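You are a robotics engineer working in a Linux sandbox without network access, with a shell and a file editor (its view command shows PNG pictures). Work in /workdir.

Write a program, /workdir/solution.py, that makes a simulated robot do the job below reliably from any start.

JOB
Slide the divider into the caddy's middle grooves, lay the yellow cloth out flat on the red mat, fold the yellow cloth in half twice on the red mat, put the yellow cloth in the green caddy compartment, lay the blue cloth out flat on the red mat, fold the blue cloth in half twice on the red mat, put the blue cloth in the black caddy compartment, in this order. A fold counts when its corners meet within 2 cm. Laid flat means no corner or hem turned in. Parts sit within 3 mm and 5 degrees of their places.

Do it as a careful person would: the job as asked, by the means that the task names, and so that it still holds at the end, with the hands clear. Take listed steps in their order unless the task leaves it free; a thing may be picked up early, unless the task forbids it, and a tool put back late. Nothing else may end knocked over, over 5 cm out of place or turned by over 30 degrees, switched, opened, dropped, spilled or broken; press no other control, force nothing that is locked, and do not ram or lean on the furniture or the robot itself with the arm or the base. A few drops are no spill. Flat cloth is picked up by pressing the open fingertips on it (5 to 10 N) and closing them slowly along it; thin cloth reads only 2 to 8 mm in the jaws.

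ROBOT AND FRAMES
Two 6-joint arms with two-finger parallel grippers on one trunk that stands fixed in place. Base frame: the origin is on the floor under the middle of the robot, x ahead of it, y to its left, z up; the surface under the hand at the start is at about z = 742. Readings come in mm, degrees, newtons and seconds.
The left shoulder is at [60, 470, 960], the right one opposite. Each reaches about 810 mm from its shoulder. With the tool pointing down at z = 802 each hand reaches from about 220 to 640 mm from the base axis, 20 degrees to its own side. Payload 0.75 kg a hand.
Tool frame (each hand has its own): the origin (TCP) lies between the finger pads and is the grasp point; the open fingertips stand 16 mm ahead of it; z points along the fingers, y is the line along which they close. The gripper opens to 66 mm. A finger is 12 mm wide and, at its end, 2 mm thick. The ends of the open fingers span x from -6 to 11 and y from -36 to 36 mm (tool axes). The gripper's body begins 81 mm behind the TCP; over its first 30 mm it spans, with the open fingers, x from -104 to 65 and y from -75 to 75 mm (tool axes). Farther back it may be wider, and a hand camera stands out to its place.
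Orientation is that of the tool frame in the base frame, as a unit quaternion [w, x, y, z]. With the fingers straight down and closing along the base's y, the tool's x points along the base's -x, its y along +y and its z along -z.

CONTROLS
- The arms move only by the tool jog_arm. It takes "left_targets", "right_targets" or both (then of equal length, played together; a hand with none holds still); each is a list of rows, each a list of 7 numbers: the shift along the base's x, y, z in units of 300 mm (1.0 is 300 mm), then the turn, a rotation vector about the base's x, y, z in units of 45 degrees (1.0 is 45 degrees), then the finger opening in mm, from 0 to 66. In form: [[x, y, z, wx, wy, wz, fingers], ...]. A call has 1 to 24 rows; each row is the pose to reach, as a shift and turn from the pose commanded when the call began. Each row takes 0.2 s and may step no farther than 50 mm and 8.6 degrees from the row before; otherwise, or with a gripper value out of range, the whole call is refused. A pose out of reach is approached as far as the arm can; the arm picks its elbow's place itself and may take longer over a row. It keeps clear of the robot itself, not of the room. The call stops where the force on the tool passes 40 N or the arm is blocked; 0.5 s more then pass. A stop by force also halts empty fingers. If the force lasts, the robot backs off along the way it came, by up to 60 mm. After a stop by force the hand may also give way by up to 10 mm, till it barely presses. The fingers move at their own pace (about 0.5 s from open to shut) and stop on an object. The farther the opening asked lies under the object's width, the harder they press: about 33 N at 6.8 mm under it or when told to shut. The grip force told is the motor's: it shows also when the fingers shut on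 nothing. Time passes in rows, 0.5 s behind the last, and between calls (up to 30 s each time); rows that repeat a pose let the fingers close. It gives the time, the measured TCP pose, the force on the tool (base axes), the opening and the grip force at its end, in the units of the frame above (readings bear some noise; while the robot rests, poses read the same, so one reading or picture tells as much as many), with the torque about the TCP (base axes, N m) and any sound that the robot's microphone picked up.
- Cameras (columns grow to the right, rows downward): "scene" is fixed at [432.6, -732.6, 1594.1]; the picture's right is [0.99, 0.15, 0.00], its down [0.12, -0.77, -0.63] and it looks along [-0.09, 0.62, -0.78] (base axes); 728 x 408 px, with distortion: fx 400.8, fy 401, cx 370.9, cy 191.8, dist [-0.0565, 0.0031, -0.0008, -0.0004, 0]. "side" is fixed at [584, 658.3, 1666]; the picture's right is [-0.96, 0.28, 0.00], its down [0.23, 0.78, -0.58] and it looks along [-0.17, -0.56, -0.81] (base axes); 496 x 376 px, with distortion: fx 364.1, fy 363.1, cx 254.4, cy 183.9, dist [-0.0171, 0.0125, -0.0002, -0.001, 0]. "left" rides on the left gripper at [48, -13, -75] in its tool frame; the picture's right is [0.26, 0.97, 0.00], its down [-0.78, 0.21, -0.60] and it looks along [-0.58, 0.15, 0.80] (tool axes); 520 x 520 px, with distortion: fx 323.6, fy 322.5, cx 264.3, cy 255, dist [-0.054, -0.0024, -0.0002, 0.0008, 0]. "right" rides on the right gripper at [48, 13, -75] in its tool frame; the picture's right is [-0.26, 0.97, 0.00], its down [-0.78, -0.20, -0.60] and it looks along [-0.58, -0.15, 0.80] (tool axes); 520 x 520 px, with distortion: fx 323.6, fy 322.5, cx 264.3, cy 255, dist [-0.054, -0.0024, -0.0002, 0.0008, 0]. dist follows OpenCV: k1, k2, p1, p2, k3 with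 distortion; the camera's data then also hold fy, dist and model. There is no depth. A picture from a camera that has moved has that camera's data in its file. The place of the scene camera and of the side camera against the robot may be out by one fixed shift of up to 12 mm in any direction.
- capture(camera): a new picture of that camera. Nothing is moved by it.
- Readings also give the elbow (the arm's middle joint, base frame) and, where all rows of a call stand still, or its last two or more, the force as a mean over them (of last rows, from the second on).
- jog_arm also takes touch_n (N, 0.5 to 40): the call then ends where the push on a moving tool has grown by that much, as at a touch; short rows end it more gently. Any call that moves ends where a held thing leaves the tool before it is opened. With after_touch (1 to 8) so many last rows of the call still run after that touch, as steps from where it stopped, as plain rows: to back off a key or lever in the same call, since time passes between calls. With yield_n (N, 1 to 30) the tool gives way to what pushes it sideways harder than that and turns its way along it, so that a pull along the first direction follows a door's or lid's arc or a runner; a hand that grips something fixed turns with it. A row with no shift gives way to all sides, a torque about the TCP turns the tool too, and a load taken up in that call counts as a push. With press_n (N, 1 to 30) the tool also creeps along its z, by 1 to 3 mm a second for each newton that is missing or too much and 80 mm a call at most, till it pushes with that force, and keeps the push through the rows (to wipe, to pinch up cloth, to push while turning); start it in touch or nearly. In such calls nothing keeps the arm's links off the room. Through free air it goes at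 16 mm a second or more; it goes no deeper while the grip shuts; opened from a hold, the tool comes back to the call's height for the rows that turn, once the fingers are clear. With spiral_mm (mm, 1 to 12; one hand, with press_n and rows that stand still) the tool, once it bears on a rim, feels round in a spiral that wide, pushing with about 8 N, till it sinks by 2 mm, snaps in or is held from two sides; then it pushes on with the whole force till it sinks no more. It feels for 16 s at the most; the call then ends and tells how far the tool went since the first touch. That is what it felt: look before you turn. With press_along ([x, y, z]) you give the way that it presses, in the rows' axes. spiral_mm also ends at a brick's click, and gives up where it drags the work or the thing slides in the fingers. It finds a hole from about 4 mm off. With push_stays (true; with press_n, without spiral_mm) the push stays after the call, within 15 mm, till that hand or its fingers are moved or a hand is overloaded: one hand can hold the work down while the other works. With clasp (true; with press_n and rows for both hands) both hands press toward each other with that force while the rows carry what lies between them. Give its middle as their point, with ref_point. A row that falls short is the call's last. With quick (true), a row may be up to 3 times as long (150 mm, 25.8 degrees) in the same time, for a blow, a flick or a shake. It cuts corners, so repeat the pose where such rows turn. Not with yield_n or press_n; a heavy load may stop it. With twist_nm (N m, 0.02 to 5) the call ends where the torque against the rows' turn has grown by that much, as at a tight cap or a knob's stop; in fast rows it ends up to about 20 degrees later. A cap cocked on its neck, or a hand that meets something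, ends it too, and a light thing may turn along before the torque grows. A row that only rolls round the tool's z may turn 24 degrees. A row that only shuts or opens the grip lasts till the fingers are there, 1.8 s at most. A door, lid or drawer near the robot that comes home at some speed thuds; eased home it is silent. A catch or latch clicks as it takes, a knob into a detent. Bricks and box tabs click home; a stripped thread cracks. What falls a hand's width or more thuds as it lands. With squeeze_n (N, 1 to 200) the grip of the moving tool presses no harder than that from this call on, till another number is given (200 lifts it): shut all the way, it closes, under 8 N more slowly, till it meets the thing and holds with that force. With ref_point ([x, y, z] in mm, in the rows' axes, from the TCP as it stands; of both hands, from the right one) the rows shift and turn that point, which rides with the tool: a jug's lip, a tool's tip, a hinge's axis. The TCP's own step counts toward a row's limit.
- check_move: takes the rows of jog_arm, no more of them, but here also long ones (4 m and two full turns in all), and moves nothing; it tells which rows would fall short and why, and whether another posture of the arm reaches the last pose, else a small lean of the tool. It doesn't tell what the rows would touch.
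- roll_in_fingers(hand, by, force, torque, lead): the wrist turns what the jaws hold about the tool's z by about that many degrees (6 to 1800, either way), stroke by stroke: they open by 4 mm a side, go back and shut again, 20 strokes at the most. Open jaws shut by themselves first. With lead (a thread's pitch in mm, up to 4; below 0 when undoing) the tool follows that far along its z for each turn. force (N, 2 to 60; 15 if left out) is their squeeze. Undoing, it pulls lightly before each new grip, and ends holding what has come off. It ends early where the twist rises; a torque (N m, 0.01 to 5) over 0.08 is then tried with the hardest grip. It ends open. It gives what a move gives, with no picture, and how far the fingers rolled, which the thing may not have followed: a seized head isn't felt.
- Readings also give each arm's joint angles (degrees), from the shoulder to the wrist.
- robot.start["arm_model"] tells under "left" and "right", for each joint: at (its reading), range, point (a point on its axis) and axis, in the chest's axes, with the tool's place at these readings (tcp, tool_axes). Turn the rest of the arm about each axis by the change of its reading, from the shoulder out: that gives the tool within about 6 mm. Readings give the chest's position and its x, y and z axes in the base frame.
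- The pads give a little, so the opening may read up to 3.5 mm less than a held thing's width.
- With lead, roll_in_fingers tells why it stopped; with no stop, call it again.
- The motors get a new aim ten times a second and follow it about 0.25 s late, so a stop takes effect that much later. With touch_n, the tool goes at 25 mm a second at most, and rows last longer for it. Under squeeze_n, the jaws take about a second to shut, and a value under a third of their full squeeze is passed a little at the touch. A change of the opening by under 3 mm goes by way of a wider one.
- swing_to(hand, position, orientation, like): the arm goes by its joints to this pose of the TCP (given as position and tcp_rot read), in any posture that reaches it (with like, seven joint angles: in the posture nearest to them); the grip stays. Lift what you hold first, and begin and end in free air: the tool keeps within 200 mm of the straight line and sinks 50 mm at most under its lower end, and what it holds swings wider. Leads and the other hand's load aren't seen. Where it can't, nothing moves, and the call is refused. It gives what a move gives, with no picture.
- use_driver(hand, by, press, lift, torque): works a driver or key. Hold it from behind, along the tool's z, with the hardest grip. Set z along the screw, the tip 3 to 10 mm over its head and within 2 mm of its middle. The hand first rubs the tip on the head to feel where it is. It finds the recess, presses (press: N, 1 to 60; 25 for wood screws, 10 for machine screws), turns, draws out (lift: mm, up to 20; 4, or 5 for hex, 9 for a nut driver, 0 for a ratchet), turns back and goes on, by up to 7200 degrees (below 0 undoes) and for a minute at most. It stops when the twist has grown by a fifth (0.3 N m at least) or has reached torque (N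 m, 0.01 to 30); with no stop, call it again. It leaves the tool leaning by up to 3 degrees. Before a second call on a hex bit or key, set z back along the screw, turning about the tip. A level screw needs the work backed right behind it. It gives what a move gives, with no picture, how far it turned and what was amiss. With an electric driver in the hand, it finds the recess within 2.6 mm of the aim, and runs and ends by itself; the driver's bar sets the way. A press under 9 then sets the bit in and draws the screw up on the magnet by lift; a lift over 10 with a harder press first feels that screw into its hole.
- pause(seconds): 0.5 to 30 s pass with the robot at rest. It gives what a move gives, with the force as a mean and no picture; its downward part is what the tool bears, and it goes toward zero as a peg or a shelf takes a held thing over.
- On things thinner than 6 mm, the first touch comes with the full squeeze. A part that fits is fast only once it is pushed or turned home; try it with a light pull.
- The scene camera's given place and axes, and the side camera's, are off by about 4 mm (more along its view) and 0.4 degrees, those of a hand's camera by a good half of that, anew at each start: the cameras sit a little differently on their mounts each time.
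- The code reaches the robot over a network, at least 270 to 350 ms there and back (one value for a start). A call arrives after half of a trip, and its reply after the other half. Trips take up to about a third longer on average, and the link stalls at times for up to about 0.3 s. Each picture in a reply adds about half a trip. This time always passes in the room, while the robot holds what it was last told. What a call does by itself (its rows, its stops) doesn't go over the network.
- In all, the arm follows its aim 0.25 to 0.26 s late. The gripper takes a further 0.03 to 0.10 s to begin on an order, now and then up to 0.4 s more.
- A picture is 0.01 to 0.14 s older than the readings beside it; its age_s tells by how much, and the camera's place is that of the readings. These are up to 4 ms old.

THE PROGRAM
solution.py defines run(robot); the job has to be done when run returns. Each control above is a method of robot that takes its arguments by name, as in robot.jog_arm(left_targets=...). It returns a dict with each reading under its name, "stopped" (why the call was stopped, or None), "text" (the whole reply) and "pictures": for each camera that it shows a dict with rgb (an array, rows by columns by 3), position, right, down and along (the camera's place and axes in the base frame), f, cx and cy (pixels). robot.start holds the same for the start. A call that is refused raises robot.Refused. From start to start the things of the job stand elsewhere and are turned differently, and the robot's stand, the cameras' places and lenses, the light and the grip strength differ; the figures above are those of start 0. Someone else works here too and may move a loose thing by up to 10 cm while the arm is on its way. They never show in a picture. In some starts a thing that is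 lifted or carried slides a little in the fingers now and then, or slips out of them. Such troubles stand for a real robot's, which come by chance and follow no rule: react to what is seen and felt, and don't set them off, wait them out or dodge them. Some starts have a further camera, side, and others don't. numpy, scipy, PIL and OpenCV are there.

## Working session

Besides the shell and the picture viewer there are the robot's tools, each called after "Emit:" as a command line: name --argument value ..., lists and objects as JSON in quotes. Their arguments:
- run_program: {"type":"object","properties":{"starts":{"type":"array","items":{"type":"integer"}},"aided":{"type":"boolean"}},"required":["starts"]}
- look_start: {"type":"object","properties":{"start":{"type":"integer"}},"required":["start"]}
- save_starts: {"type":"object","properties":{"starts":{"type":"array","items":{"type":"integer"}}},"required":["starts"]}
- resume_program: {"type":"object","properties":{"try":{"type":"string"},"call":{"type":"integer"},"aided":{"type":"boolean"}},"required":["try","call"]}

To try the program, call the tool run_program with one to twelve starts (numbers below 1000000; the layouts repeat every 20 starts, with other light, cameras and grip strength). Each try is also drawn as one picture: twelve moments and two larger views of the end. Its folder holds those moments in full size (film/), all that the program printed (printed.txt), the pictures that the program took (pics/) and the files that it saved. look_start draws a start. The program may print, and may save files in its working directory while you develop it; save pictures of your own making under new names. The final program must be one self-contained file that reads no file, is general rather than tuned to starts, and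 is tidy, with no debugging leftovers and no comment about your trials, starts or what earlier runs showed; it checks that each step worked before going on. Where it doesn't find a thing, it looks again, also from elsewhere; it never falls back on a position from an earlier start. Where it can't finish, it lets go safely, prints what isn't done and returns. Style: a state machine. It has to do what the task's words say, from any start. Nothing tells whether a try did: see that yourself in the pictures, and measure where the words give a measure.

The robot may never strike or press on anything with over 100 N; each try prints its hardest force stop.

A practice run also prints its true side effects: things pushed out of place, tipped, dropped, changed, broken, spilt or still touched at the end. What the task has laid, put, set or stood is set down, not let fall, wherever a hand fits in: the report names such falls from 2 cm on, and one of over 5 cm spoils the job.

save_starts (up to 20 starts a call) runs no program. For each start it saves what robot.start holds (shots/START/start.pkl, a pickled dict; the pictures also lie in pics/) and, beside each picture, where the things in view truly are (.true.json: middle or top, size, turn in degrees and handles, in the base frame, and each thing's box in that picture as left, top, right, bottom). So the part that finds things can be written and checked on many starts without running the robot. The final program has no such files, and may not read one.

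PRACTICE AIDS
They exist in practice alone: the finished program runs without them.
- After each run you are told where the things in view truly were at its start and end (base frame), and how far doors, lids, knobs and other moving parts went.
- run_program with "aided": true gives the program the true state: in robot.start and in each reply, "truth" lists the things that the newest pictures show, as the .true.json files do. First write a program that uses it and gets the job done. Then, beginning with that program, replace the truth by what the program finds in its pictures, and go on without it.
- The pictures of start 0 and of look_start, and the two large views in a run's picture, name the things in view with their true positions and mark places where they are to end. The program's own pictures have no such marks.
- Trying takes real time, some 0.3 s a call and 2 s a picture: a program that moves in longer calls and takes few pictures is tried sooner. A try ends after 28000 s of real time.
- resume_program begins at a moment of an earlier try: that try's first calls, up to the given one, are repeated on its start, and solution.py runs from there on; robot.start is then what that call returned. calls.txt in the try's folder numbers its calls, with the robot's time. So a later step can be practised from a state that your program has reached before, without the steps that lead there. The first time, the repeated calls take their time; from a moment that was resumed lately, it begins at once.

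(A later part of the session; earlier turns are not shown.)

```bash
cd /workdir; ls src dev; wc -l src/* solution.py
```

```text
dev:
an1.py
an2.py
an3.py
an4.py
an5.py
an6.py
an7.py
base0.py
build.sh
cal.pkl
charts.py
charts2.py
cloth1.py
cloth2.py
common.py
dv1.py
dv2.py
dv3.py
dv4.py
dv5.py
e1.py
e10.py
e11.py
e12.py
e13.py
e14.py
e15.py
e2.py
e3.py
e4.py
e5.py
e6.py
e7.py
e8.py
e9.py
fake.py
fake_states.py
finger_left.npy
finger_right.npy
flow.py
fm.py
fold1.py
fr1.py
hook.py
lib.py
lock
pin1.py
pin2.py
show.py
src_v1
src_v2
tools.py
watch.py
zoom.py

src:
a_geometry.py
b_view.py
c_arm.py
d1_cloth_sight.py
d2_wood_sight.py
e1_handling.py
e2_machine.py
e3_divider_job.py
f_cloth_job.py
g_job.py
    83 src/a_geometry.py
   221 src/b_view.py
   325 src/c_arm.py
   160 src/d1_cloth_sight.py
   135 src/d2_wood_sight.py
   190 src/e1_handling.py
    20 src/e2_machine.py
   186 src/e3_divider_job.py
   407 src/f_cloth_job.py
    59 src/g_job.py
  1937 solution.py
  3723 total
```

```bash
cd /workdir; cat src/f_cloth_job.py
```

```text
# ---------------------------------------------------------------- the work on one cloth

PINCH_TRIES = ((0.3, 7), (1.3, 10), (-1.0, 10))


def lookout(rig, mat, hand, x=10, y=205, z=1025, yaw=127):
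    """A pose high on the hand's own side of the mat, its camera looking inward."""
    side = SIDE[hand]
    return rig.arms[hand].leaning(at(mat.world([x, y * side]), z), mat.yaw - yaw * side, grip=OPEN)


class ClothJob(Machine):
    FIRST = "inspect"
    LIMITS = dict(inspect=70, search=5, fetch=5, take_any=16, draw_out=40, take_tail=44, take_neighbour=24, smooth=18,
                  unroll=16, pull=16, fold_once=8, check_once=8, fold_twice=7, check_twice=10, stow=6, check_stowed=4)

    def __init__(self, rig, mat, caddy, colour, side):
        self.rig, self.mat, self.caddy, self.colour, self.side = rig, mat, caddy, colour, side
        self.views, self.chart = [], None
        self.missed = []
        self.holder, self.last, self.smoothed, self.slid = None, None, 0, 0
        self.cornered, self.drawn, self.packet = False, 0, None
        self.lane = mat.origin[1] / 2

    @property
    def compartment(self):
        return self.caddy.world([self.side * Caddy.COMPARTMENT, 0])

    # -- looking

    def see(self, poses, fixed=False):
        for hand in poses:
            self.rig.untangle(hand)
        self.rig.move(poses)
        self.views = [self.rig.look(hand, self.mat) for hand in poses]
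        self.views += [self.rig.look(camera) for camera in self.rig.fixed if fixed]
        self.chart = Chart(self.mat, self.colour, self.views)
        return self.chart.area > 3000

    def see_mat(self):
        return self.see({hand: lookout(self.rig, self.mat, hand) for hand in HANDS})

    def see_packet(self):
        place = Frame(self.packet, self.mat.yaw)
        return self.see({hand: lookout(self.rig, place, hand, 0, 150, 930, 90) for hand in HANDS})

    def is_on_mat(self):
        return (np.abs(self.mat.local(self.chart.outline()[0])) < MAT_HALF + 3).all()

    def is_flat(self):
        quad = Quad(self.chart)
        return (self.is_on_mat() and quad.free > 0.85 and quad.sides.min() > CLOTH - 11
                and self.chart.area > 0.965 * CLOTH ** 2 and quad.missing.max() < 9 and quad.ragged < 9)

    def best_corner(self, hand, cost):
        def total(corner):
            return corner.doubt + cost(corner) + 1.5 * sum(length(corner.tip - tip) < 25 for tip in self.missed)

        corners = [corner for corner in self.chart.corners()
                   if corner_pinch(self.rig, hand, corner, corner.inward, OPEN, 0) is not None]
        return min(corners, key=total, default=None)

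    def near_corners(self):
        """The two ends of the hem nearest to the robot, if the cloth lies mostly open."""
        if self.chart.area < 0.68 * CLOTH ** 2:
            return None
        corners = self.chart.corners()
        ends = {hand: min(corners, key=lambda corner: length(corner.tip - spot) + 4 * corner.doubt)
                for hand, spot in zip(HANDS, Quad(self.chart).corners)}
        return ends if 215 < length(ends["left"].tip - ends["right"].tip) < CLOTH + 20 else None

    # -- taking hold

    def take(self, corners, closings, opening, turn_by, depth):
        """Pinch corners, aiming again from just above them. Gives whether all are held."""
        rig, hands = self.rig, list(corners)

        def aim(hand, attempt):
            corner = corners[hand]
            closing = closings[hand] if attempt < 2 else left_of(closings[hand]) + closings[hand]
            pose = corner_pinch(rig, hand, corner, closing, opening, turn_by, depth + 5 * attempt)
            if pose and length(pose.lean) > 8:
                return corner_pinch(rig, hand, corner, closing, opening, turn_by, depth + 5 * attempt + 4) or pose
            return pose

        for attempt, (tilt, press) in enumerate(PINCH_TRIES):
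            aims = {hand: aim(hand, attempt) for hand in corners}
            if None in aims.values() or rig.move({hand: viewing(pose) for hand, pose in aims.items()}):
                break
            closer = Chart(self.mat, self.colour, self.views + [rig.look(hand, self.mat) for hand in corners])
            if closer.area < 3000 or not attempt and closer.has_left(self.chart):
                return False
            seen = closer.corners()
            for hand, corner in corners.items():
                again = min(seen, key=lambda other: length(other.tip - corner.tip) + 4 * other.doubt, default=corner)
                corners[hand] = again if length(again.tip - corner.tip) < (40 if attempt else 25) else corner
            aims = {hand: aim(hand, attempt) or pose for hand, pose in aims.items()}
            if pinch(rig, {hand: tilted(pose, toward(rig.arms[hand].radial(pose.tip)), tilt)
                           for hand, pose in aims.items()}, press=press):
                self.missed = []
                return True
            corners = {hand: corner for hand, corner in corners.items() if not rig.holds(hand)}
            unpinch(rig, dict.fromkeys(corners, np.zeros(2)), opening)
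        self.missed += [corner.tip for corner in corners.values()]
        let_go(rig, [hand for hand in hands if rig.holds(hand)], opening)
        return False

    def take_along_hem(self, hand, corner, opening, turn_by, depth):
        longer = max(corner.runs, key=lambda end: length(end - corner.tip))
        return self.take({hand: corner}, {hand: unit(longer - corner.tip)}, opening, turn_by, depth)

    def start_again(self):
        let_go(self.rig, [hand for hand in HANDS if self.rig.arms[hand].grip == 0], OPEN)
        return "inspect"

    def held_gap(self):
        return length((self.rig.pose("left").tip - self.rig.pose("right").tip)[:2])

    # -- states

    def inspect(self):
        if not (self.see_mat() and self.is_on_mat()):
            self.views += [self.rig.look(camera) for camera in self.rig.fixed]
            rough = Chart(self.mat, self.colour, self.views)
            x, y = self.mat.local(rough.middle) if rough.area > 3000 else (30, 320)
            self.chart = rough
            if y > 150:
                self.see({"left": lookout(self.rig, self.mat, "left", x - 20, y + 60, 1025, 90)}, fixed=True)
            if self.chart.area < 3000:
                return "search"
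        quad = Quad(self.chart)
        last, self.last = self.last, None
        if self.is_flat():
            return "fold_once"
        if self.near_corners() is None:
            return "take_any"
        if last == "smooth":
            return "unroll"
        if last == "unroll" and self.chart.area > 0.88 * CLOTH ** 2:
            return "pull"
        if last == "pull" and self.chart.area > 0.93 * CLOTH ** 2 and self.slid < 2:
            return "unroll"
        return "smooth" if self.smoothed < 3 and quad.sides[0] > CLOTH - 60 else "take_any"

    def search(self):
        """Look for the cloth farther off, on both sides."""
        rig = self.rig
        x, y = 90 * toward(135 * self.visits["search"]) + [0, 340]
        if self.see({"left": lookout(rig, self.mat, "left", x, y, 1060, 70)}, fixed=True):
            return "fetch"
        caddy, self.views = see_caddy(rig, self.mat, self.caddy, self.visits["search"] - 1)
        self.caddy = caddy or self.caddy
        self.chart = Chart(self.caddy, self.colour, self.views, Caddy.FLOOR + 3)
        return "fetch" if self.chart.area > 3000 else "inspect"

    def fetch(self):
        """Pinch the cloth wherever there is room for the fingers, and bring it to the middle of the mat."""
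        rig, chart = self.rig, self.chart
        spots = chart.mat.world(np.argwhere(chart.mask) + chart.LOW)
        local = np.abs(self.caddy.local(spots))
        room = np.minimum(np.abs((Caddy.HALF - local).min(axis=1)), np.where(local[:, 1] < 140, local[:, 0], 99))
        depth = ndimage.distance_transform_edt(chart.mask)[chart.mask]
        spot = spots[np.argmax(np.minimum(depth, 45) - 3 * np.maximum(45 - room, 0) - spots[:, 0] / 50)]
        hand = "left" if self.mat.local(spot)[1] > 0 else "right"
        pose = pinch_at(rig, hand, spot, toward(rig.arms[hand].radial(spot) + 90), PINCH + 8, z=Caddy.FLOOR + 4)
        if pose and not rig.move({hand: pose.but(by=120 * UP)}) and pinch(rig, {hand: pose}, press=9):
            far, near = self.mat.world([20, -SIDE[hand] * 20]), self.mat.world([-60, SIDE[hand] * 70])
            rig.move({hand: [Pose(at(xy, z), pose.yaw, grip=0) for xy, z in
                             ((spot, 1080), (far, 1080), (far, 950), (near, 790))]}, step=36)
        return self.start_again()

    def take_any(self):
        """Take the corner that looks most like a single layer."""
        self.holder = "left" if self.mat.local(self.chart.middle)[1] > 30 else "right"
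        corner = self.best_corner(self.holder, lambda c: -min(length(end - c.tip) for end in c.runs) / 80)
        if corner is None:
            return "fetch"
        self.smoothed, self.drawn, self.cornered = 0, 0, False
        taken = self.take_along_hem(self.holder, corner, OPEN, wrap(-70 * SIDE[self.holder] - heading(corner.inward)), 14)
        return "draw_out" if taken else "inspect"

    def trail(self):
        """Where the holding hand begins and ends when it draws the cloth out."""
        side, y = SIDE[self.holder], 0.6 * self.mat.origin[1]
        return np.array([265, y - side * 170]), np.array([620, y + side * 130])

    def draw_out(self):
        """Let the cloth hang from one hand and draw it over the mat, so that a corner trails behind."""
        rig, hand, (start, end) = self.rig, self.holder, self.trail()
        now, radial = rig.pose(hand), rig.arms[hand].radial((start + end) / 2)
        yaw = radial + wrap(now.yaw - radial + 65 * (self.drawn > 0), 280)
        here = now.tip[:2]
        way = [Pose(at(here, 950), now.yaw, grip=0), Pose(at((here + start) / 2, 1150), yaw, grip=0),
               Pose(at(start, 1150), yaw, grip=0)]
        fall = [Pose(at(start + share * (end - start), z), yaw, grip=0) for share, z in ((0.62, 975), (1, 800))]
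        self.drawn += 1
        if rig.move({hand: way}, rest=3) or rig.move({hand: fall}, step=32) or not rig.holds(hand):
            return self.start_again()
        return "take_tail"

    def take_tail(self):
        """Take the trailing corner if it lies flat. Held by two opposite corners, the cloth is laid as a triangle."""
        rig, hand, anchor = self.rig, OTHER[self.holder], self.rig.pose(self.holder).tip[:2]
        start, end = self.trail()
        pose = rig.arms[hand].aiming(at(0.62 * start + 0.38 * end, MAT_Z), -SIDE[hand] * 130, 8, 350)
        if not self.see({hand: pose}, fixed=True):
            return self.start_again()
        farthest = np.linalg.norm(self.chart.outline()[0] - anchor, axis=1).max()

        def cost(corner):
            hem = min(length(run - corner.tip) for run in corner.runs)
            return (farthest - length(corner.tip - anchor)) / 15 + max(70 - hem, 0) / 30

        corner = self.best_corner(hand, cost)
        self.note = corner and (round(corner.doubt, 1), round(cost(corner), 1), round(farthest))
        if corner is None or corner.doubt + cost(corner) > 1.2 + 0.35 * self.drawn or len(self.missed) > 1:
            self.missed = []
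            return "draw_out" if self.drawn < 7 else self.start_again()
        nearer = min(corner.edges, key=lambda edge: edge[0])
        if not self.take({hand: corner}, {hand: nearer}, PINCH, -SIDE[hand] * 100, 14):
            return "take_tail"
        opposite = self.cornered or farthest > 350
        if opposite and not lay(rig, np.array([282, self.mat.origin[1] + 20]), 90, self.held_gap() + 10, 205, 320):
            return self.start_again()
        let_go(rig, [self.holder], OPEN)
        self.holder, self.cornered, self.drawn = hand, True, 0
        return "take_neighbour" if opposite else "draw_out"

    def take_neighbour(self):
        """Take the trailing tip, which is a corner next to the held one, and lay the cloth open."""
        hand, anchor = OTHER[self.holder], self.rig.pose(self.holder).tip[:2]
        if not self.see({hand: lookout(self.rig, self.mat, hand, 30, 130, 1010, 110)}, fixed=True):
            return self.start_again()

        def outer_hem(corner):
            return max(corner.runs, key=lambda end: unit(end - corner.tip) @ unit(corner.tip - anchor)) - corner.tip

        def cost(corner):
            fits = corner.tip[0] - anchor[0] > 150 and 200 < length(corner.tip - anchor) < CLOTH + 10
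            return (length(outer_hem(corner)) < 90) * 0.7 + (not fits) * 9 - (corner.tip[0] - anchor[0] - 200) / 100

        corner = self.best_corner(hand, cost)
        if corner is None or corner.doubt + cost(corner) > 2.7 or len(self.missed) > 2:
            self.missed = []
            return "draw_out"
        turn_by = wrap(90 - heading(SIDE[hand] * (corner.tip - anchor)))
        if not (self.take({hand: corner}, {hand: unit(outer_hem(corner))}, PINCH, turn_by, 14)
                if length(outer_hem(corner)) >= 90 else self.take_along_hem(hand, corner, PINCH, turn_by, 14)):
            return "take_neighbour"
        span = np.clip(self.held_gap(), CLOTH - 2 * PINCH + 20, CLOTH - 24)
        lay(self.rig, np.array([598, self.lane]), 90, span, 255, -345)
        self.last = "open"
        return self.start_again()

    def smooth(self):
        """Lift the cloth by its near hem and draw it flat."""
        corners = self.near_corners()
        hem = corners["left"].tip - corners["right"].tip
        self.smoothed += 1
        if not self.take(corners, dict.fromkeys(HANDS, left_of(unit(hem))), PINCH, wrap(90 - heading(hem)), 12):
            return "inspect"
        if not lay(self.rig, np.array([284, self.lane]), 90, self.held_gap() + 6, 240, 330):
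            return self.start_again()
        let_go(self.rig, HANDS, PINCH + 12)
        self.last, self.slid = "smooth", 0
        return "inspect"

    def shortfall(self):
        """By how much the cloth is shorter than it should be from its near hem to its far one."""
        quad = Quad(self.chart)
        lines = np.linspace(quad.corners[0], quad.corners[1], 31)[1:-1]
        steps = np.arange(-40, 360)[:, None] * unit(quad.middles[2] - quad.middles[0])
        return CLOTH - min(self.chart.covers(start + steps).sum() for start in lines[1:-1])

    def slide_by_side(self, side, distance):
        """Slide the cloth by two of its corners, outward over the side between them."""
        shape = Folded(self.chart)
        outward = -shape.inwards[side]
        along = left_of(outward)
        ends = [(shape.tips[side] + 22 * along - 15 * outward, distance * outward - 8 * along),
                (shape.tips[(side + 1) % 4] - 22 * along - 15 * outward, distance * outward + 8 * along)]
        ends.sort(key=lambda end: -end[0][1])
        sweep(self.rig, *({hand: end[k] for hand, end in zip(HANDS, ends)} for k in (0, 1)))

    def unroll(self):
        """Slide the cloth away from its tucked hem, which clings to the mat and rolls out."""
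        room = 640 - self.chart.outline()[0][:, 0].max()
        self.slide_by_side(2, max(min(2 * self.shortfall() + 10, room), 20))
        self.last, self.slid = "unroll", self.slid + 1
        return "inspect"

    def pull(self):
        """Slide the cloth back, which draws the last wrinkles out."""
        reaches = self.chart.outline()[0][:, 0]
        wanted = max(2 * self.shortfall() + 10, reaches.max() - self.mat.origin[0] - MAT_HALF[0] + 30)
        self.slide_by_side(0, max(min(wanted, reaches.min() - 265), 20))
        self.last = "pull"
        return "inspect"

    def pinch_crease(self, poses, shifts=None):
        """Come down on two points of a middle line and pinch them. Gives whether both are held."""
        rig = self.rig
        apart = {hand: unit(pose.tip - poses[OTHER[hand]].tip) * 3 * max(length(p.lean) for p in poses.values())
                 for hand, pose in poses.items()}
        if rig.move({hand: [pose.but(by=150 * UP + apart[hand]), pose.but(by=100 * UP)] for hand, pose in poses.items()}):
            return False
        if Chart(self.mat, self.colour, [rig.look(hand, self.mat) for hand in HANDS]).has_left(self.chart):
            return False
        for tilt, press in PINCH_TRIES:
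            if pinch(rig, {hand: tilted(pose, toward(rig.arms[hand].radial(pose.tip)), tilt * (hand not in (shifts or {})))
                           for hand, pose in poses.items() if not rig.holds(hand)}, shifts, press):
                return True
            unpinch(rig, {hand: np.zeros(2) for hand in HANDS if not rig.holds(hand)}, PINCH)
        return False

    def fold_once(self):
        """Lift the cloth by the ends of its middle line, and lay the hanging halves down together."""
        right, left = Quad(self.chart).middles[1::2]
        inward = 12 * unit(left - right)
        poses = crease_pinches(self.rig, left - inward, right + inward, PINCH)
        chord, (x, y) = V['chord'], self.mat.origin
        end, travel = (np.array([290, y - 42]), 260) if chord == 90 else (np.array([420, 0.6 * y - 128]), 195)
        if not (poses and self.pinch_crease(poses) and lay(self.rig, end, chord, self.held_gap() + 18, 124, travel, 20)):
            return self.start_again()
        let_go(self.rig, HANDS, 22, MAT_Z + 11, 14 * toward(chord + 90))
        return "check_once"

    def check_once(self):
        if not self.see_mat():
            return "inspect"
        sides = np.sort(Folded(self.chart).sides)
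        return "fold_twice" if sides[1] < 164 and sides[2] > 265 else "inspect"

    def fold_twice(self):
        """Take both layers at one end, and turn that half over onto the other."""
        rig, shape, bite = self.rig, Folded(self.chart), V['bite']
        self.crease = int(shape.sides[0] > shape.sides[1])
        edge, goal = shape.middles[self.crease], shape.middles[self.crease + 2]
        inward = unit(goal - edge)
        pose = edge_pinch(rig, "right", edge, inward, bite, 3.5)
        if pose is None or rig.move({"right": pose.but(by=90 * UP)}):
            return "inspect"
        if not pinch(rig, {"right": pose}, {"right": inward * (pose.grip / 2 + 4)}):
            unpinch(rig, {"right": -inward * 10}, PINCH)
            return "check_once"
        radius, tip = length(goal - edge) / 2 - bite, at(goal - bite * inward, MAT_Z + 10)
        last = rig.arms["right"].leaning(tip, pose.yaw, True, grip=0) or rig.arms["right"].leaning(tip, pose.yaw, grip=0)
        arc = [last.but(lean=last.lean * angle / 180).with_tip_at(
            tip + radius * at(-(1 + toward(angle)[0]) * inward, V['arc'] * toward(angle)[1])) for angle in range(20, 170, 20)]
        rig.move({"right": arc}, step=20)
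        touch_down(rig, {"right": last})
        now = rig.pose("right")
        self.before_release()
        opened = now.but(grip=24)
        rig.move({"right": [opened, opened, opened.but(by=at(V['comb'] * inward, 0)),
                            opened.but(by=at(V['comb'] * inward, 60))]}, step=15)
        self.packet = goal - 74 * inward
        return "check_twice"

    def before_release(self):
        pass

    def check_twice(self):
        if not self.see_packet():
            return "inspect"
        return "stow" if Folded(self.chart).sides.max() < 164 and self.chart.area < 24500 else "inspect"

    def stow(self):
        """Lift the packet by the middle of its last crease, and lay it into the compartment."""
        rig, shape = self.rig, Folded(self.chart)
        rig.move({"left": lookout(rig, self.mat, "left")})
        self.caddy = see_caddy(rig, self.mat, self.caddy)[0] or self.caddy
        edge, inward, way = shape.middles[self.crease], shape.inwards[self.crease], toward(90 + wrap(self.caddy.yaw, 180))
        turn_by = wrap(heading(way) - heading(-inward))
        pose = edge_pinch(rig, "right", edge, inward, 30, 7, turn_by)
        if pose is None or rig.move({"right": viewing(pose)}):
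            return "inspect"
        if Chart(self.mat, self.colour, [rig.look("right", self.mat)]).has_left(self.chart):
            return "check_twice"
        if not pinch(rig, {"right": pose}, {"right": inward * (pose.grip / 2 + 4)}):
            let_go(rig, ["right"], PINCH)
            return "check_twice"
        now = rig.pose("right")

        def station(along, height, tilt=0):
            tip = at(self.compartment + along * way, Caddy.FLOOR + height)
            return Pose(tip, now.yaw + turn_by, -tilt * way, 0).with_tip_at(tip)

        rig.move({"right": [now.but(by=at(inward * 25, 90), lean=(0, 0)), now.but(by=at(inward * 50, 190), lean=(0, 0)),
                            station(-140, 190)]}, step=34, rest=2)
        if rig.holds("right"):
            rig.move({"right": [station(-140, 135), station(-65, 122), station(0, 60, 10), station(40, 24, 20),
                                station(58, 14, 20)]}, step=22)
        let_go(rig, ["right"], 26, Caddy.FLOOR + 12 if rig.holds("right") else np.inf, 8 * way)
        return "check_stowed"

    def check_stowed(self):
        rig = self.rig
        rig.move({"right": rig.pose("right").but(by=60 * UP, grip=OPEN)})
        rig.move({"right": rig.arms["right"].aiming(at(self.compartment - [0, 25], Caddy.FLOOR), 90, -2, 380)})
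        self.views = [rig.look("right")]
        self.chart = Chart(self.caddy, self.colour, self.views, Caddy.FLOOR + 4)
        if self.chart.area < 3000:
            return "inspect"
        return "done" if Folded(self.chart).sides.max() < 175 and self.chart.area > 17000 else "fetch"
```

```bash
cd /workdir; cat src/e1_handling.py src/e2_machine.py src/g_job.py; cat dev/e15.py dev/hook.py dev/watch.py
```

```text
# ---------------------------------------------------------------- pinching and laying cloth

CLOTH = 296.0
PINCH = 48.0


def pinch_at(rig, hand, xy, closing, opening, turn_by=0.0, z=MAT_Z):
    """The pose for a pinch there that leaves the wrist room to turn by so much, or None."""
    arm = rig.arms[hand]
    liked = arm.radial(xy) - np.clip(turn_by / 2, -70, 70)
    off = wrap(heading(closing) + 90 - liked, 180)
    for yaw in (liked + off, liked + off - math.copysign(180, off)):
        pose = arm.leaning(at(xy, z + 1), yaw, level=True, grip=opening)
        if pose and arm.within_turn(xy, yaw) == yaw and (
                not rig.holds(OTHER[hand]) or rig.clearance({hand: pose}) > 5):
            return pose
    return None


def tilted(pose, way, degrees):
    """The pose with the fingertip on that side lower than the other."""
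    closing = unit(pose.matrix[:2, 1])
    return pose.but(lean=pose.lean - degrees * closing * np.sign(closing @ way)).with_tip_at(pose.tip)


def edge_pinch(rig, hand, edge, inward, bite, tilt, turn_by=0.0):
    """A pinch with one fingertip on the mat, which takes all the layers at an edge, or None."""
    opening = bite + 13
    pose = pinch_at(rig, hand, edge + inward * (bite - opening / 2), inward, opening, turn_by)
    return pose and tilted(pose, -inward, tilt)


def corner_pinch(rig, hand, corner, closing, opening, turn_by, depth=12.0):
    """A pinch so deep inside a corner, along a hem or the diagonal, as near to a direction as the arm can do it."""
    angle = math.radians(np.clip(corner.angle, 20, 170))
    choices = [(corner.tip + corner.inward * depth * min(1 / math.sin(angle / 2), 2.0), corner.inward)]
    for k, hem in enumerate(corner.edges):
        inside = left_of(hem) * (1 - 2 * k)
        choices.append((corner.tip + depth * inside + hem * (depth + np.clip(depth / math.tan(angle), 0, 18)), hem))
    poses = (pinch_at(rig, hand, outer + way * opening / 2, way, opening, turn_by)
             for outer, way in sorted(choices, key=lambda choice: -abs(choice[1] @ closing)))
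    return next((pose for pose in poses if pose is not None), None)


def viewing(pose):
    """The pose drawn back so that its camera sees the place of the pinch."""
    return pose.but(by=pose.matrix @ [25, 0, -115])


def inward_lean(gap):
    """How far the fingertips of two hands lean toward each other to keep the grippers apart."""
    return float(np.clip((190 - gap) / 4, 0, 25))


def crease_pinches(rig, left_spot, right_spot, opening):
    """Pinches across a line at two of its points, or None."""
    poses = {}
    lean = inward_lean(length(left_spot - right_spot))
    for hand, spot, other in (("left", left_spot, right_spot), ("right", right_spot, left_spot)):
        arm, inward = rig.arms[hand], unit(other - spot)
        tip = at(spot, MAT_Z + 1)
        pose = Pose(tip, heading(inward) + (180 if lean else 0), lean * inward, opening).with_tip_at(tip)
        extra = arm.least_lean(arm.read_of(pose), inward, 38 - lean)
        if extra is None:
            return None
        total = lean + extra + min(extra, 2)
        poses[hand] = pose.but(lean=total * inward).with_tip_at(tip + at(inward, 0.3) * min(total, 5))
    return poses


def touch_down(rig, poses):
    """Set the fingertips on the cloth, making up for the arm's lag on the last stretch."""
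    if rig.move({hand: pose.but(by=22 * UP) for hand, pose in poses.items()}, step=36):
        return False
    misses = {hand: (pose.tip - rig.pose(hand).tip) * [1, 1, 0] for hand, pose in poses.items()}
    if max(map(length, misses.values())) > 16:
        return False
    for share in (0.7, 0.3, 0):
        if rig.move({hand: pose.but(by=UP + share * misses[hand]) for hand, pose in poses.items()}, step=12):
            return False
        poses = {hand: pose for hand, pose in poses.items() if rig.pose(hand).tip[2] > pose.tip[2] + 7}
        if not poses:
            break
    return True


def pressed_lag(rig, hand, shift):
    """By how much pressing fingertips stay behind in a shift: only the turn of the whole arm lags."""
    sideways = toward(rig.arms[hand].radial(rig.pose(hand).position) + 90)
    return 14 * sideways * np.clip(sideways @ shift / 6, -1, 1)


def sweep(rig, spots, shifts):
    """Press the fingertips on the cloth and slide it over the mat."""
    poses = {}
    for hand, spot in spots.items():
        outermost = max((spot, spot + shifts[hand]), key=lambda xy: length(xy - rig.arms[hand].shoulder[:2]))
        pose = rig.arms[hand].leaning(at(outermost, MAT_Z + 1), -SIDE[hand] * 60, grip=3.0)
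        if pose is None:
            return
        poses[hand] = pose.with_tip_at(at(spot, MAT_Z + 1))
    if rig.move({hand: pose.but(by=70 * UP) for hand, pose in poses.items()}) or not touch_down(rig, poses):
        return
    count = math.ceil(max(map(length, shifts.values())) / 9)
    rows = {}
    for hand, shift in shifts.items():
        lag = pressed_lag(rig, hand, shift)
        rows[hand] = [rig.read(hand)] * 3 + [rig.read(hand).but(by=at(shift * k / count + lag * min(k / 2, 1), 0))
                                             for k in range(1, count + 1)]
    rig.jog(rows, press_n=4, press_along=[0, 0, -1])
    rig.move({hand: rig.pose(hand).but(by=70 * UP) for hand in poses})


V = dict(chord=90, bite=35, arc=0.95, comb=45, two=False, shift=0)


def pinch(rig, poses, shifts=None, press=7):
    """Press the open fingertips on the cloth and close them, shifting meanwhile. Gives whether all hold it."""
    if not touch_down(rig, poses):
        return False
    rows = {}
    for hand, pose in poses.items():
        shift = (shifts or {}).get(hand, np.zeros(2))
        lag = pressed_lag(rig, hand, shift)
        rows[hand] = [rig.read(hand).but(grip=pose.grip * (1 - share), by=at(share * shift + min(3 * share, 1) * lag, 0))
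                      for share in np.r_[np.zeros(6), np.arange(1, 7) / 6, 1, 1]]
    rig.jog(rows, press_n=press, press_along=[0, 0, -1], squeeze_n=40)
    for _ in range(2):
        if any(rig.opening(hand) > 7 for hand in poses):
            rig.jog({hand: [rig.read(hand)] * 2 for hand in poses}, press_n=7, press_along=[0, 0, -1])
    slack = [hand for hand in poses if rig.squeeze(hand) < 15 and rig.opening(hand) > 0.6]
    if slack:
        rig.jog({hand: [rig.read(hand).but(grip=grip) for grip in (rig.opening(hand) + 1.5, 0, 0)] for hand in slack})
    return all(map(rig.holds, poses))


def unpinch(rig, shifts, opening):
    """Open the fingers while they press and slide, which draws the pinched ridge flat, and lift them."""
    shares = (0, 0, 0.2, 0.4, 0.6, 0.8, 1, 1)
    rig.jog({hand: [rig.read(hand).but(grip=opening * share, by=at(shift * share, 0)) for share in shares]
             for hand, shift in shifts.items()}, press_n=6, press_along=[0, 0, -1])
    rig.move({hand: rig.pose(hand).but(by=50 * UP) for hand in shifts})


def lay(rig, end, chord, span, hang, travel, tilt=0.0):
    """Let the cloth hang between both hands, and lay it down by drawing it along to an end.

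    The line from the right hand to the left turns to the heading chord. A travel above zero goes
    to the left of that line. The hem lands on a gentle slope, so that it trails. Gives whether
    both hands still hold.
    """
    now = {hand: rig.pose(hand) for hand in HANDS}
    line = (now["left"].tip - now["right"].tip)[:2]
    middle = now["right"].tip[:2] + line / 2
    turn_by = wrap(chord - heading(line))
    path = travel * toward(chord + 90)
    start = end - path

    def pose(hand, spot, height, turned, gap, tilted):
        arm, across = rig.arms[hand], SIDE[hand] * toward(heading(line) + turned * turn_by)
        tip = at(spot + across * gap / 2, MAT_Z + height)
        yaw = arm.within_turn(tip, now[hand].yaw + turned * turn_by)
        return Pose(tip, yaw, -inward_lean(gap) * across - tilted * tilt * unit(path), 0).with_tip_at(tip)

    rise = [(middle, 100, 0.1, min(length(line), span) - 6, 0), ((middle + start) / 2, hang + 60, 0.7, span - 8, 0),
            (start, hang + 35, 1, span - 6, 0)]
    landed = 1 - (hang - 50) / abs(travel)
    fall = [(start + share * path, height, 1, span - 4, share) for share, height in ((landed, hang - 40), (1, 11))]
    for stations, step, rest in ((rise, 40, 2), (fall, 20 + hang / 18, 0)):
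        stopped = rig.move({hand: [pose(hand, *station) for station in stations] for hand in HANDS}, step, rest)
        if stopped or not all(map(rig.holds, HANDS)):
            return False
    return True


def let_go(rig, hands, opening, z=MAT_Z + 4, away=(0.0, 0.0), outward=0.0):
    """Bring the fingertips down to a height, open them, and draw them out of the cloth."""
    ways = {}
    for hand in hands:
        now = rig.pose(hand)
        upright = now.but(lean=(0, 0)) if now.tip[2] > z + 60 else now
        down = upright.with_tip_at(at(now.tip, min(z, now.tip[2])))
        aside = at(np.add(away, (0, SIDE[hand] * outward)), 0)
        ways[hand] = [down, down.but(grip=opening), down.but(grip=opening),
                      down.but(grip=opening, by=aside - (20 - outward / 2) * down.matrix[:, 2]),
                      down.but(grip=opening, by=aside + 30 * UP - 45 * down.matrix[:, 2])]
    if ways:
        rig.move(ways, step=36)


# ---------------------------------------------------------------- state machines

class Machine:
    """States are methods that give the name of the next state; each may be entered only so often."""

    FIRST = None
    LIMITS = {}

    def work(self):
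        """Gives whether the machine came to its goal."""
        self.visits = dict.fromkeys(self.LIMITS, 0)
        state = self.FIRST
        while state != "done":
            self.visits[state] += 1
            if self.visits[state] > self.LIMITS[state]:
                return False
            state = getattr(self, state)()
        return True


# ---------------------------------------------------------------- the whole job

class Job(Machine):
    FIRST = "find_mat"
    LIMITS = dict(find_mat=5, set_divider=1, stow_yellow=1, stow_blue=1, give_up=0)
    STEPS = dict(set_divider="sliding the divider into the caddy's middle grooves",
                 stow_yellow="laying out, folding and stowing the yellow cloth",
                 stow_blue="laying out, folding and stowing the blue cloth")

    def __init__(self, rig):
        self.rig = rig
        self.mat = self.caddy = self.green_side = None
        self.to_do = dict(self.STEPS)

    def after(self, state, worked):
        if not worked:
            return "give_up"
        del self.to_do[state]
        return next(iter(self.to_do), "done")

    def find_mat(self):
        rig, attempt = self.rig, self.visits["find_mat"] - 1
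        if attempt:
            rig.move({hand: Pose([380 - 20 * attempt, side * 330, 1060], -side * (45 + 15 * attempt))
                      for hand, side in SIDE.items()})
        mats = [find_mat(rig.picture(camera)) for camera in (HANDS if attempt > 1 else rig.fixed)]
        mats = [mat for mat in mats if mat]
        if not mats:
            return "find_mat"
        self.mat = Frame(np.mean([mat.origin for mat in mats], axis=0), np.mean([mat.yaw for mat in mats]))
        rig.calibrate(self.mat)
        return "set_divider"

    def set_divider(self):
        job = DividerJob(self.rig, self.mat)
        worked = job.work()
        self.caddy, self.green_side = job.caddy, job.green_side
        return self.after("set_divider", worked)

    def stow_yellow(self):
        return self.after("stow_yellow", ClothJob(self.rig, self.mat, self.caddy, "yellow", self.green_side).work())

    def stow_blue(self):
        return self.after("stow_blue", ClothJob(self.rig, self.mat, self.caddy, "blue", -self.green_side).work())


def run(robot):
    rig = Rig(robot)
    job = Job(rig)
    try:
        job.work()
    except robot.Refused as refusal:
        print("A move was refused:", refusal)
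    let_go(rig, [hand for hand in HANDS if rig.arms[hand].grip == 0], OPEN)
    for hand in HANDS:
        rig.park(hand)
    print("Not done: " + "; ".join(job.to_do.values()) if job.to_do else "The job is done.")
def before_release(self):
    rig = self.rig
    snap(rig, ['right'] + list(rig.fixed), 'held')
    if V['two']: snap(rig, ['left'], 'held'); return
    tip = rig.pose('right').tip
    if not rig.move({'left': rig.arms['left'].aiming(tip, -110 if V['chord'] != 90 else -135, 42, 250)}): snap(rig, ['left'], 'held')
ClothJob.before_release = before_release
_one = ClothJob.fold_twice
def fold_two_handed(self):
    if not V['two']: return _one(self)
    STATE[0] = '%s:fold_twice%d' % (self.colour[0], self.visits['fold_twice'])
    rig, shape, bite = self.rig, Folded(self.chart), V['bite']
    self.crease = 0
    edge, goal = shape.middles[0], shape.middles[2]
    inward = unit(goal - edge); across = left_of(inward); opening = bite + 13
    for lean in range(16, 40, 2):
        poses = {}
        for h in HANDS:
            tip = at(edge + inward * (bite - opening / 2) + SIDE[h] * 46 * across, MAT_Z + 2)
            poses[h] = tilted(Pose(tip, heading(-SIDE[h] * across), -SIDE[h] * lean * across, opening).with_tip_at(tip), -inward, 3.5)
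        if rig.clearance(poses) > 6: break
    say('two-handed lean', lean)
    rig.move({h: [p.but(by=at(SIDE[h] * 70 * across, 150)), p.but(by=80 * UP)] for h, p in poses.items()})
    if not pinch(rig, poses, dict.fromkeys(HANDS, inward * (opening / 2 + 4))):
        unpinch(rig, dict.fromkeys(HANDS, -inward * 10), PINCH); say('==', STATE[0], '-> check_once (missed)')
        return 'check_once'
    radius = length(goal - edge) / 2 - bite
    tips = {h: at(goal - bite * inward + SIDE[h] * 50 * across, MAT_Z + 11) for h in HANDS}
    last = {h: p.but(grip=0, lean=-SIDE[h] * lean * across).with_tip_at(tips[h]) for h, p in poses.items()}
    rig.move({h: [last[h].with_tip_at(tips[h] + radius * at(-(1 + toward(a)[0]) * inward, V['arc'] * toward(a)[1])) for a in range(20, 170, 20)] for h in HANDS}, step=20)
    touch_down(rig, last)
    self.before_release()
    op = {h: rig.pose(h).but(grip=24) for h in HANDS}
    rig.move({h: [o, o, o.but(by=at(V['comb'] * inward, 0)), o.but(by=at(V['comb'] * inward + SIDE[h] * 30 * across, 60))] for h, o in op.items()}, step=15)
    self.packet = goal - 74 * inward
    say('==', STATE[0], '-> check_twice t=%.0f' % rig.reading['clock'])
    return 'check_twice'
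ClothJob.fold_twice = fold_two_handed
def close_ups(self):
    rig, c = self.rig, self.chart.middle
    rig.move({'right': lookout(rig, self.mat, 'right')})
    for yaw in (-125, -60):
        rig.move({'left': rig.arms['left'].aiming(at(c, 748), yaw, 30, 230)}); snap(rig, ['left'], 'closeup')
_check = ClothJob.check_twice
def check_twice(self):
    out = _check(self)
    if self.chart.area > 3000: close_ups(self)
    return out
ClothJob.check_twice = check_twice
def quick_divider(self):
    self.caddy = Frame(self.mat.world([5, -405]), self.mat.yaw); self.green_side = -1
    return self.after('set_divider', True)
Job.set_divider = quick_divider
def experiment(robot):
    k = start_number(robot) % 12
    V.update(chord=[90, 165, 165][k % 3], two=k % 3 == 2, bite=[35, 28][k // 3 % 2], arc=[0.95, 0.7][k // 6])
    global CLOCK; CLOCK = 430
    say('variant', V)
    _run(robot)


# ---- development hooks
import pickle, time, traceback, os, json, glob, sys
np.set_printoptions(suppress=True, precision=1, linewidth=170)
STATE = ['start']
def stack_tag():
    names = []; f = sys._getframe(1)
    while f:
        names.append(f.f_code.co_name); f = f.f_back
    skip = {'stack_tag', 'call', 'jog', 'move', 'look', 'picture', '_logged_look', '_logged_jog', '_logged_move', 'wrapped', 'work', 'run', 'experiment', '<module>', '<listcomp>', '<dictcomp>', 'snap', 'see_mat', 'take_along_hem', 'lay_by_near_hem', 'slide_by_side', '_run'}
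    names = names[:names.index('work')] if 'work' in names else names[:6]
    names = [n for n in names if n not in skip][::-1]
    return STATE[0] + ' ' + '.'.join(names[1:])
class Logged:
    def __init__(s, robot):
        s._r = robot; s.start = robot.start; s.Refused = robot.Refused; s.log = []; s.n = 0; s.t0 = time.time(); s.last = robot.start; s.tag = ''
    def __getattr__(s, name):
        f = getattr(s._r, name)
        def call(**kw):
            t = time.time()
            rep = f(**kw); s.n += 1; tag = stack_tag() + s.tag
            if name == 'capture':
                s.log.append(('cap', kw['camera'], dict(rep, reading=s.last, tag=tag, n=s.n)))
            else:
                if 'clock' in rep: s.last = rep
                s.log.append((name, kw, dict(rep, tag=tag, n=s.n, real=time.time() - t)))
            return rep
        return call
def say(*more):
    with open('trace.txt', 'a') as f: print(*more, file=f)
_jog = Rig.jog
def _logged_jog(rig, rows, **k):
    before = rig.reading['clock']; out = _jog(rig, rows, **k); r = rig.reading
    say('#%d %s t=%.1f n%d' % (rig.robot.n, stack_tag(), r['clock'], len(list(rows.values())[0])), (r['stopped'] or '')[:80], 'REACH' if 'out of reach' in r['text'] else '',
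        *['| %s tip%s aim%s yaw%.0f lean%s F%s o%.1f g%.0f' % (h[0], rig.pose(h).tip, rig.arms[h].true_of(rows[h][-1]).tip, rig.pose(h).yaw, rig.pose(h).lean.round(), np.array(r[h + '_contact_force']).round(), r[h + '_opening'], r[h + '_gripper_force']) for h in rows])
    return out
Rig.jog = _logged_jog
_move0 = Rig.move
def _logged_move(rig, *a, **k):
    out = _move0(rig, *a, **k)
    if out: say('   MOVE', stack_tag(), out[:200])
    return out
Rig.move = _logged_move
_look = Rig.look
def _logged_look(self, camera, *a, **k):
    v = _look(self, camera, *a, **k)
    p = self.robot.log[-1][2]['pictures'][camera]
    p['raw'] = {k: p[k] for k in ('position', 'right', 'down', 'along')}
    p['position'] = v.position; p['right'], p['down'], p['along'] = v.axes; p['cast'] = v.cast
    return v
Rig.look = _logged_look
def snap(rig, cams, tag):
    rig.robot.tag = ' ' + tag
    for c in cams: rig.look(c)
    rig.robot.tag = ''
def start_number(robot):
    return int(os.getcwd().split('start')[-1].split('_')[0])
def checkpoint(rig, name, **extra):
    pickle.dump(dict(arms={h: a.__dict__ for h, a in rig.arms.items()}, fixed=rig.fixed, casts=rig.casts, n=rig.robot.n, **extra), open('cp_%s.pkl' % name, 'wb'))
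def wrap_states(cls):
    for name in [n for n in cls.LIMITS if hasattr(cls, n)]:
        def make(name, f):
            def wrapped(self):
                STATE[0] = '%s:%s%d' % (getattr(self, 'colour', 'd')[0], name, self.visits[name])
                if self.rig.reading['clock'] > globals().get('CLOCK', 1e9) + (100 if re.search('fold|check|stow', name) else 0):
                    say('== CLOCK'); self.visits[name] = 999; return name
                out = f(self); more = ''
                if name in ('inspect', 'check_once', 'check_twice', 'check_stowed') and self.chart is not None and self.chart.area > 3000:
                    q = Quad(self.chart)
                    more = '%dk %s m%.0f r%.0f' % (self.chart.area // 1000, q.sides.round().astype(int), q.missing.max(), q.ragged)
                    if name != 'inspect':
                        fo = Folded(self.chart); more = '%.1fk %s b%s' % (self.chart.area / 1000, fo.sides.round().astype(int), np.round(fo.bulges).astype(int))
                    say('   corners', q.corners.round().tolist(), 'free %.2f' % q.free)
                say('==', STATE[0], '->', out, 't=%.0f real=%.0f' % (self.rig.reading['clock'], time.time() - self.rig.robot.t0), more, self.__dict__.pop('note', ''))
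                return out
            return wrapped
        setattr(cls, name, make(name, getattr(cls, name)))
for _c in Machine.__subclasses__(): wrap_states(_c)
_cal = Rig.calibrate
def _logged_cal(rig, mat):
    _cal(rig, mat); say('calibrated', mat.origin, rig.arms['left'].errors, rig.arms['right'].errors, rig.fixed); checkpoint(rig, 'start', mat=mat.__dict__)
Rig.calibrate = _logged_cal
_run = globals().get('run')
def run(robot):
    robot = Logged(robot)
    try:
        (globals().get('experiment') or _run)(robot)
    except Exception:
        traceback.print_exc(file=open('trace.txt', 'a')); print(traceback.format_exc()[-600:])
    finally:
        pickle.dump(robot.log, open('log.pkl', 'wb'))

_let_go = let_go
def let_go(rig, hands, *a, **k):
    if any(s in STATE[0] for s in ('fold_twice', 'stow')) and hands: snap(rig, list(hands), 'held')
    _let_go(rig, hands, *a, **k)
_move = Rig.move
def wrapped(rig, ways, step=44.0, rest=0, **k):
    out = _move(rig, ways, step, rest, **k)
    if rest and any(s in STATE[0] for s in ('fold_twice', 'stow')): snap(rig, list(rig.fixed) + (['left'] if 'stow' in STATE[0] else []), 'hang')
    return out
Rig.move = wrapped
_pinch = pinch
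def pinch(rig, poses, shifts=None, press=7):
    out = _pinch(rig, poses, shifts, press)
    say('PINCH', STATE[0], out, [(h, rig.opening(h), rig.squeeze(h)) for h in poses])
    if shifts: snap(rig, list(poses), 'shut')
    return out
def close_up(rig, tip, yaw):
    pose = rig.arms['right'].leaning(at(tip - 40 * toward(yaw), 785), yaw, grip=OPEN)
    rig.move({'right': [pose.but(by=80 * UP), pose]}); snap(rig, ['right'], 'closeup')
    rig.move({'right': pose.but(by=80 * UP)})
def watching(name, tips):
    f = getattr(ClothJob, name)
    def wrapped(self):
        out = f(self)
        if self.chart.area > 3000:
            for k, yaw in tips: close_up(self.rig, Folded(self.chart).tips[k], yaw)
        return out
    setattr(ClothJob, name, wrapped)
watching('check_twice', [(2, 135)])
```

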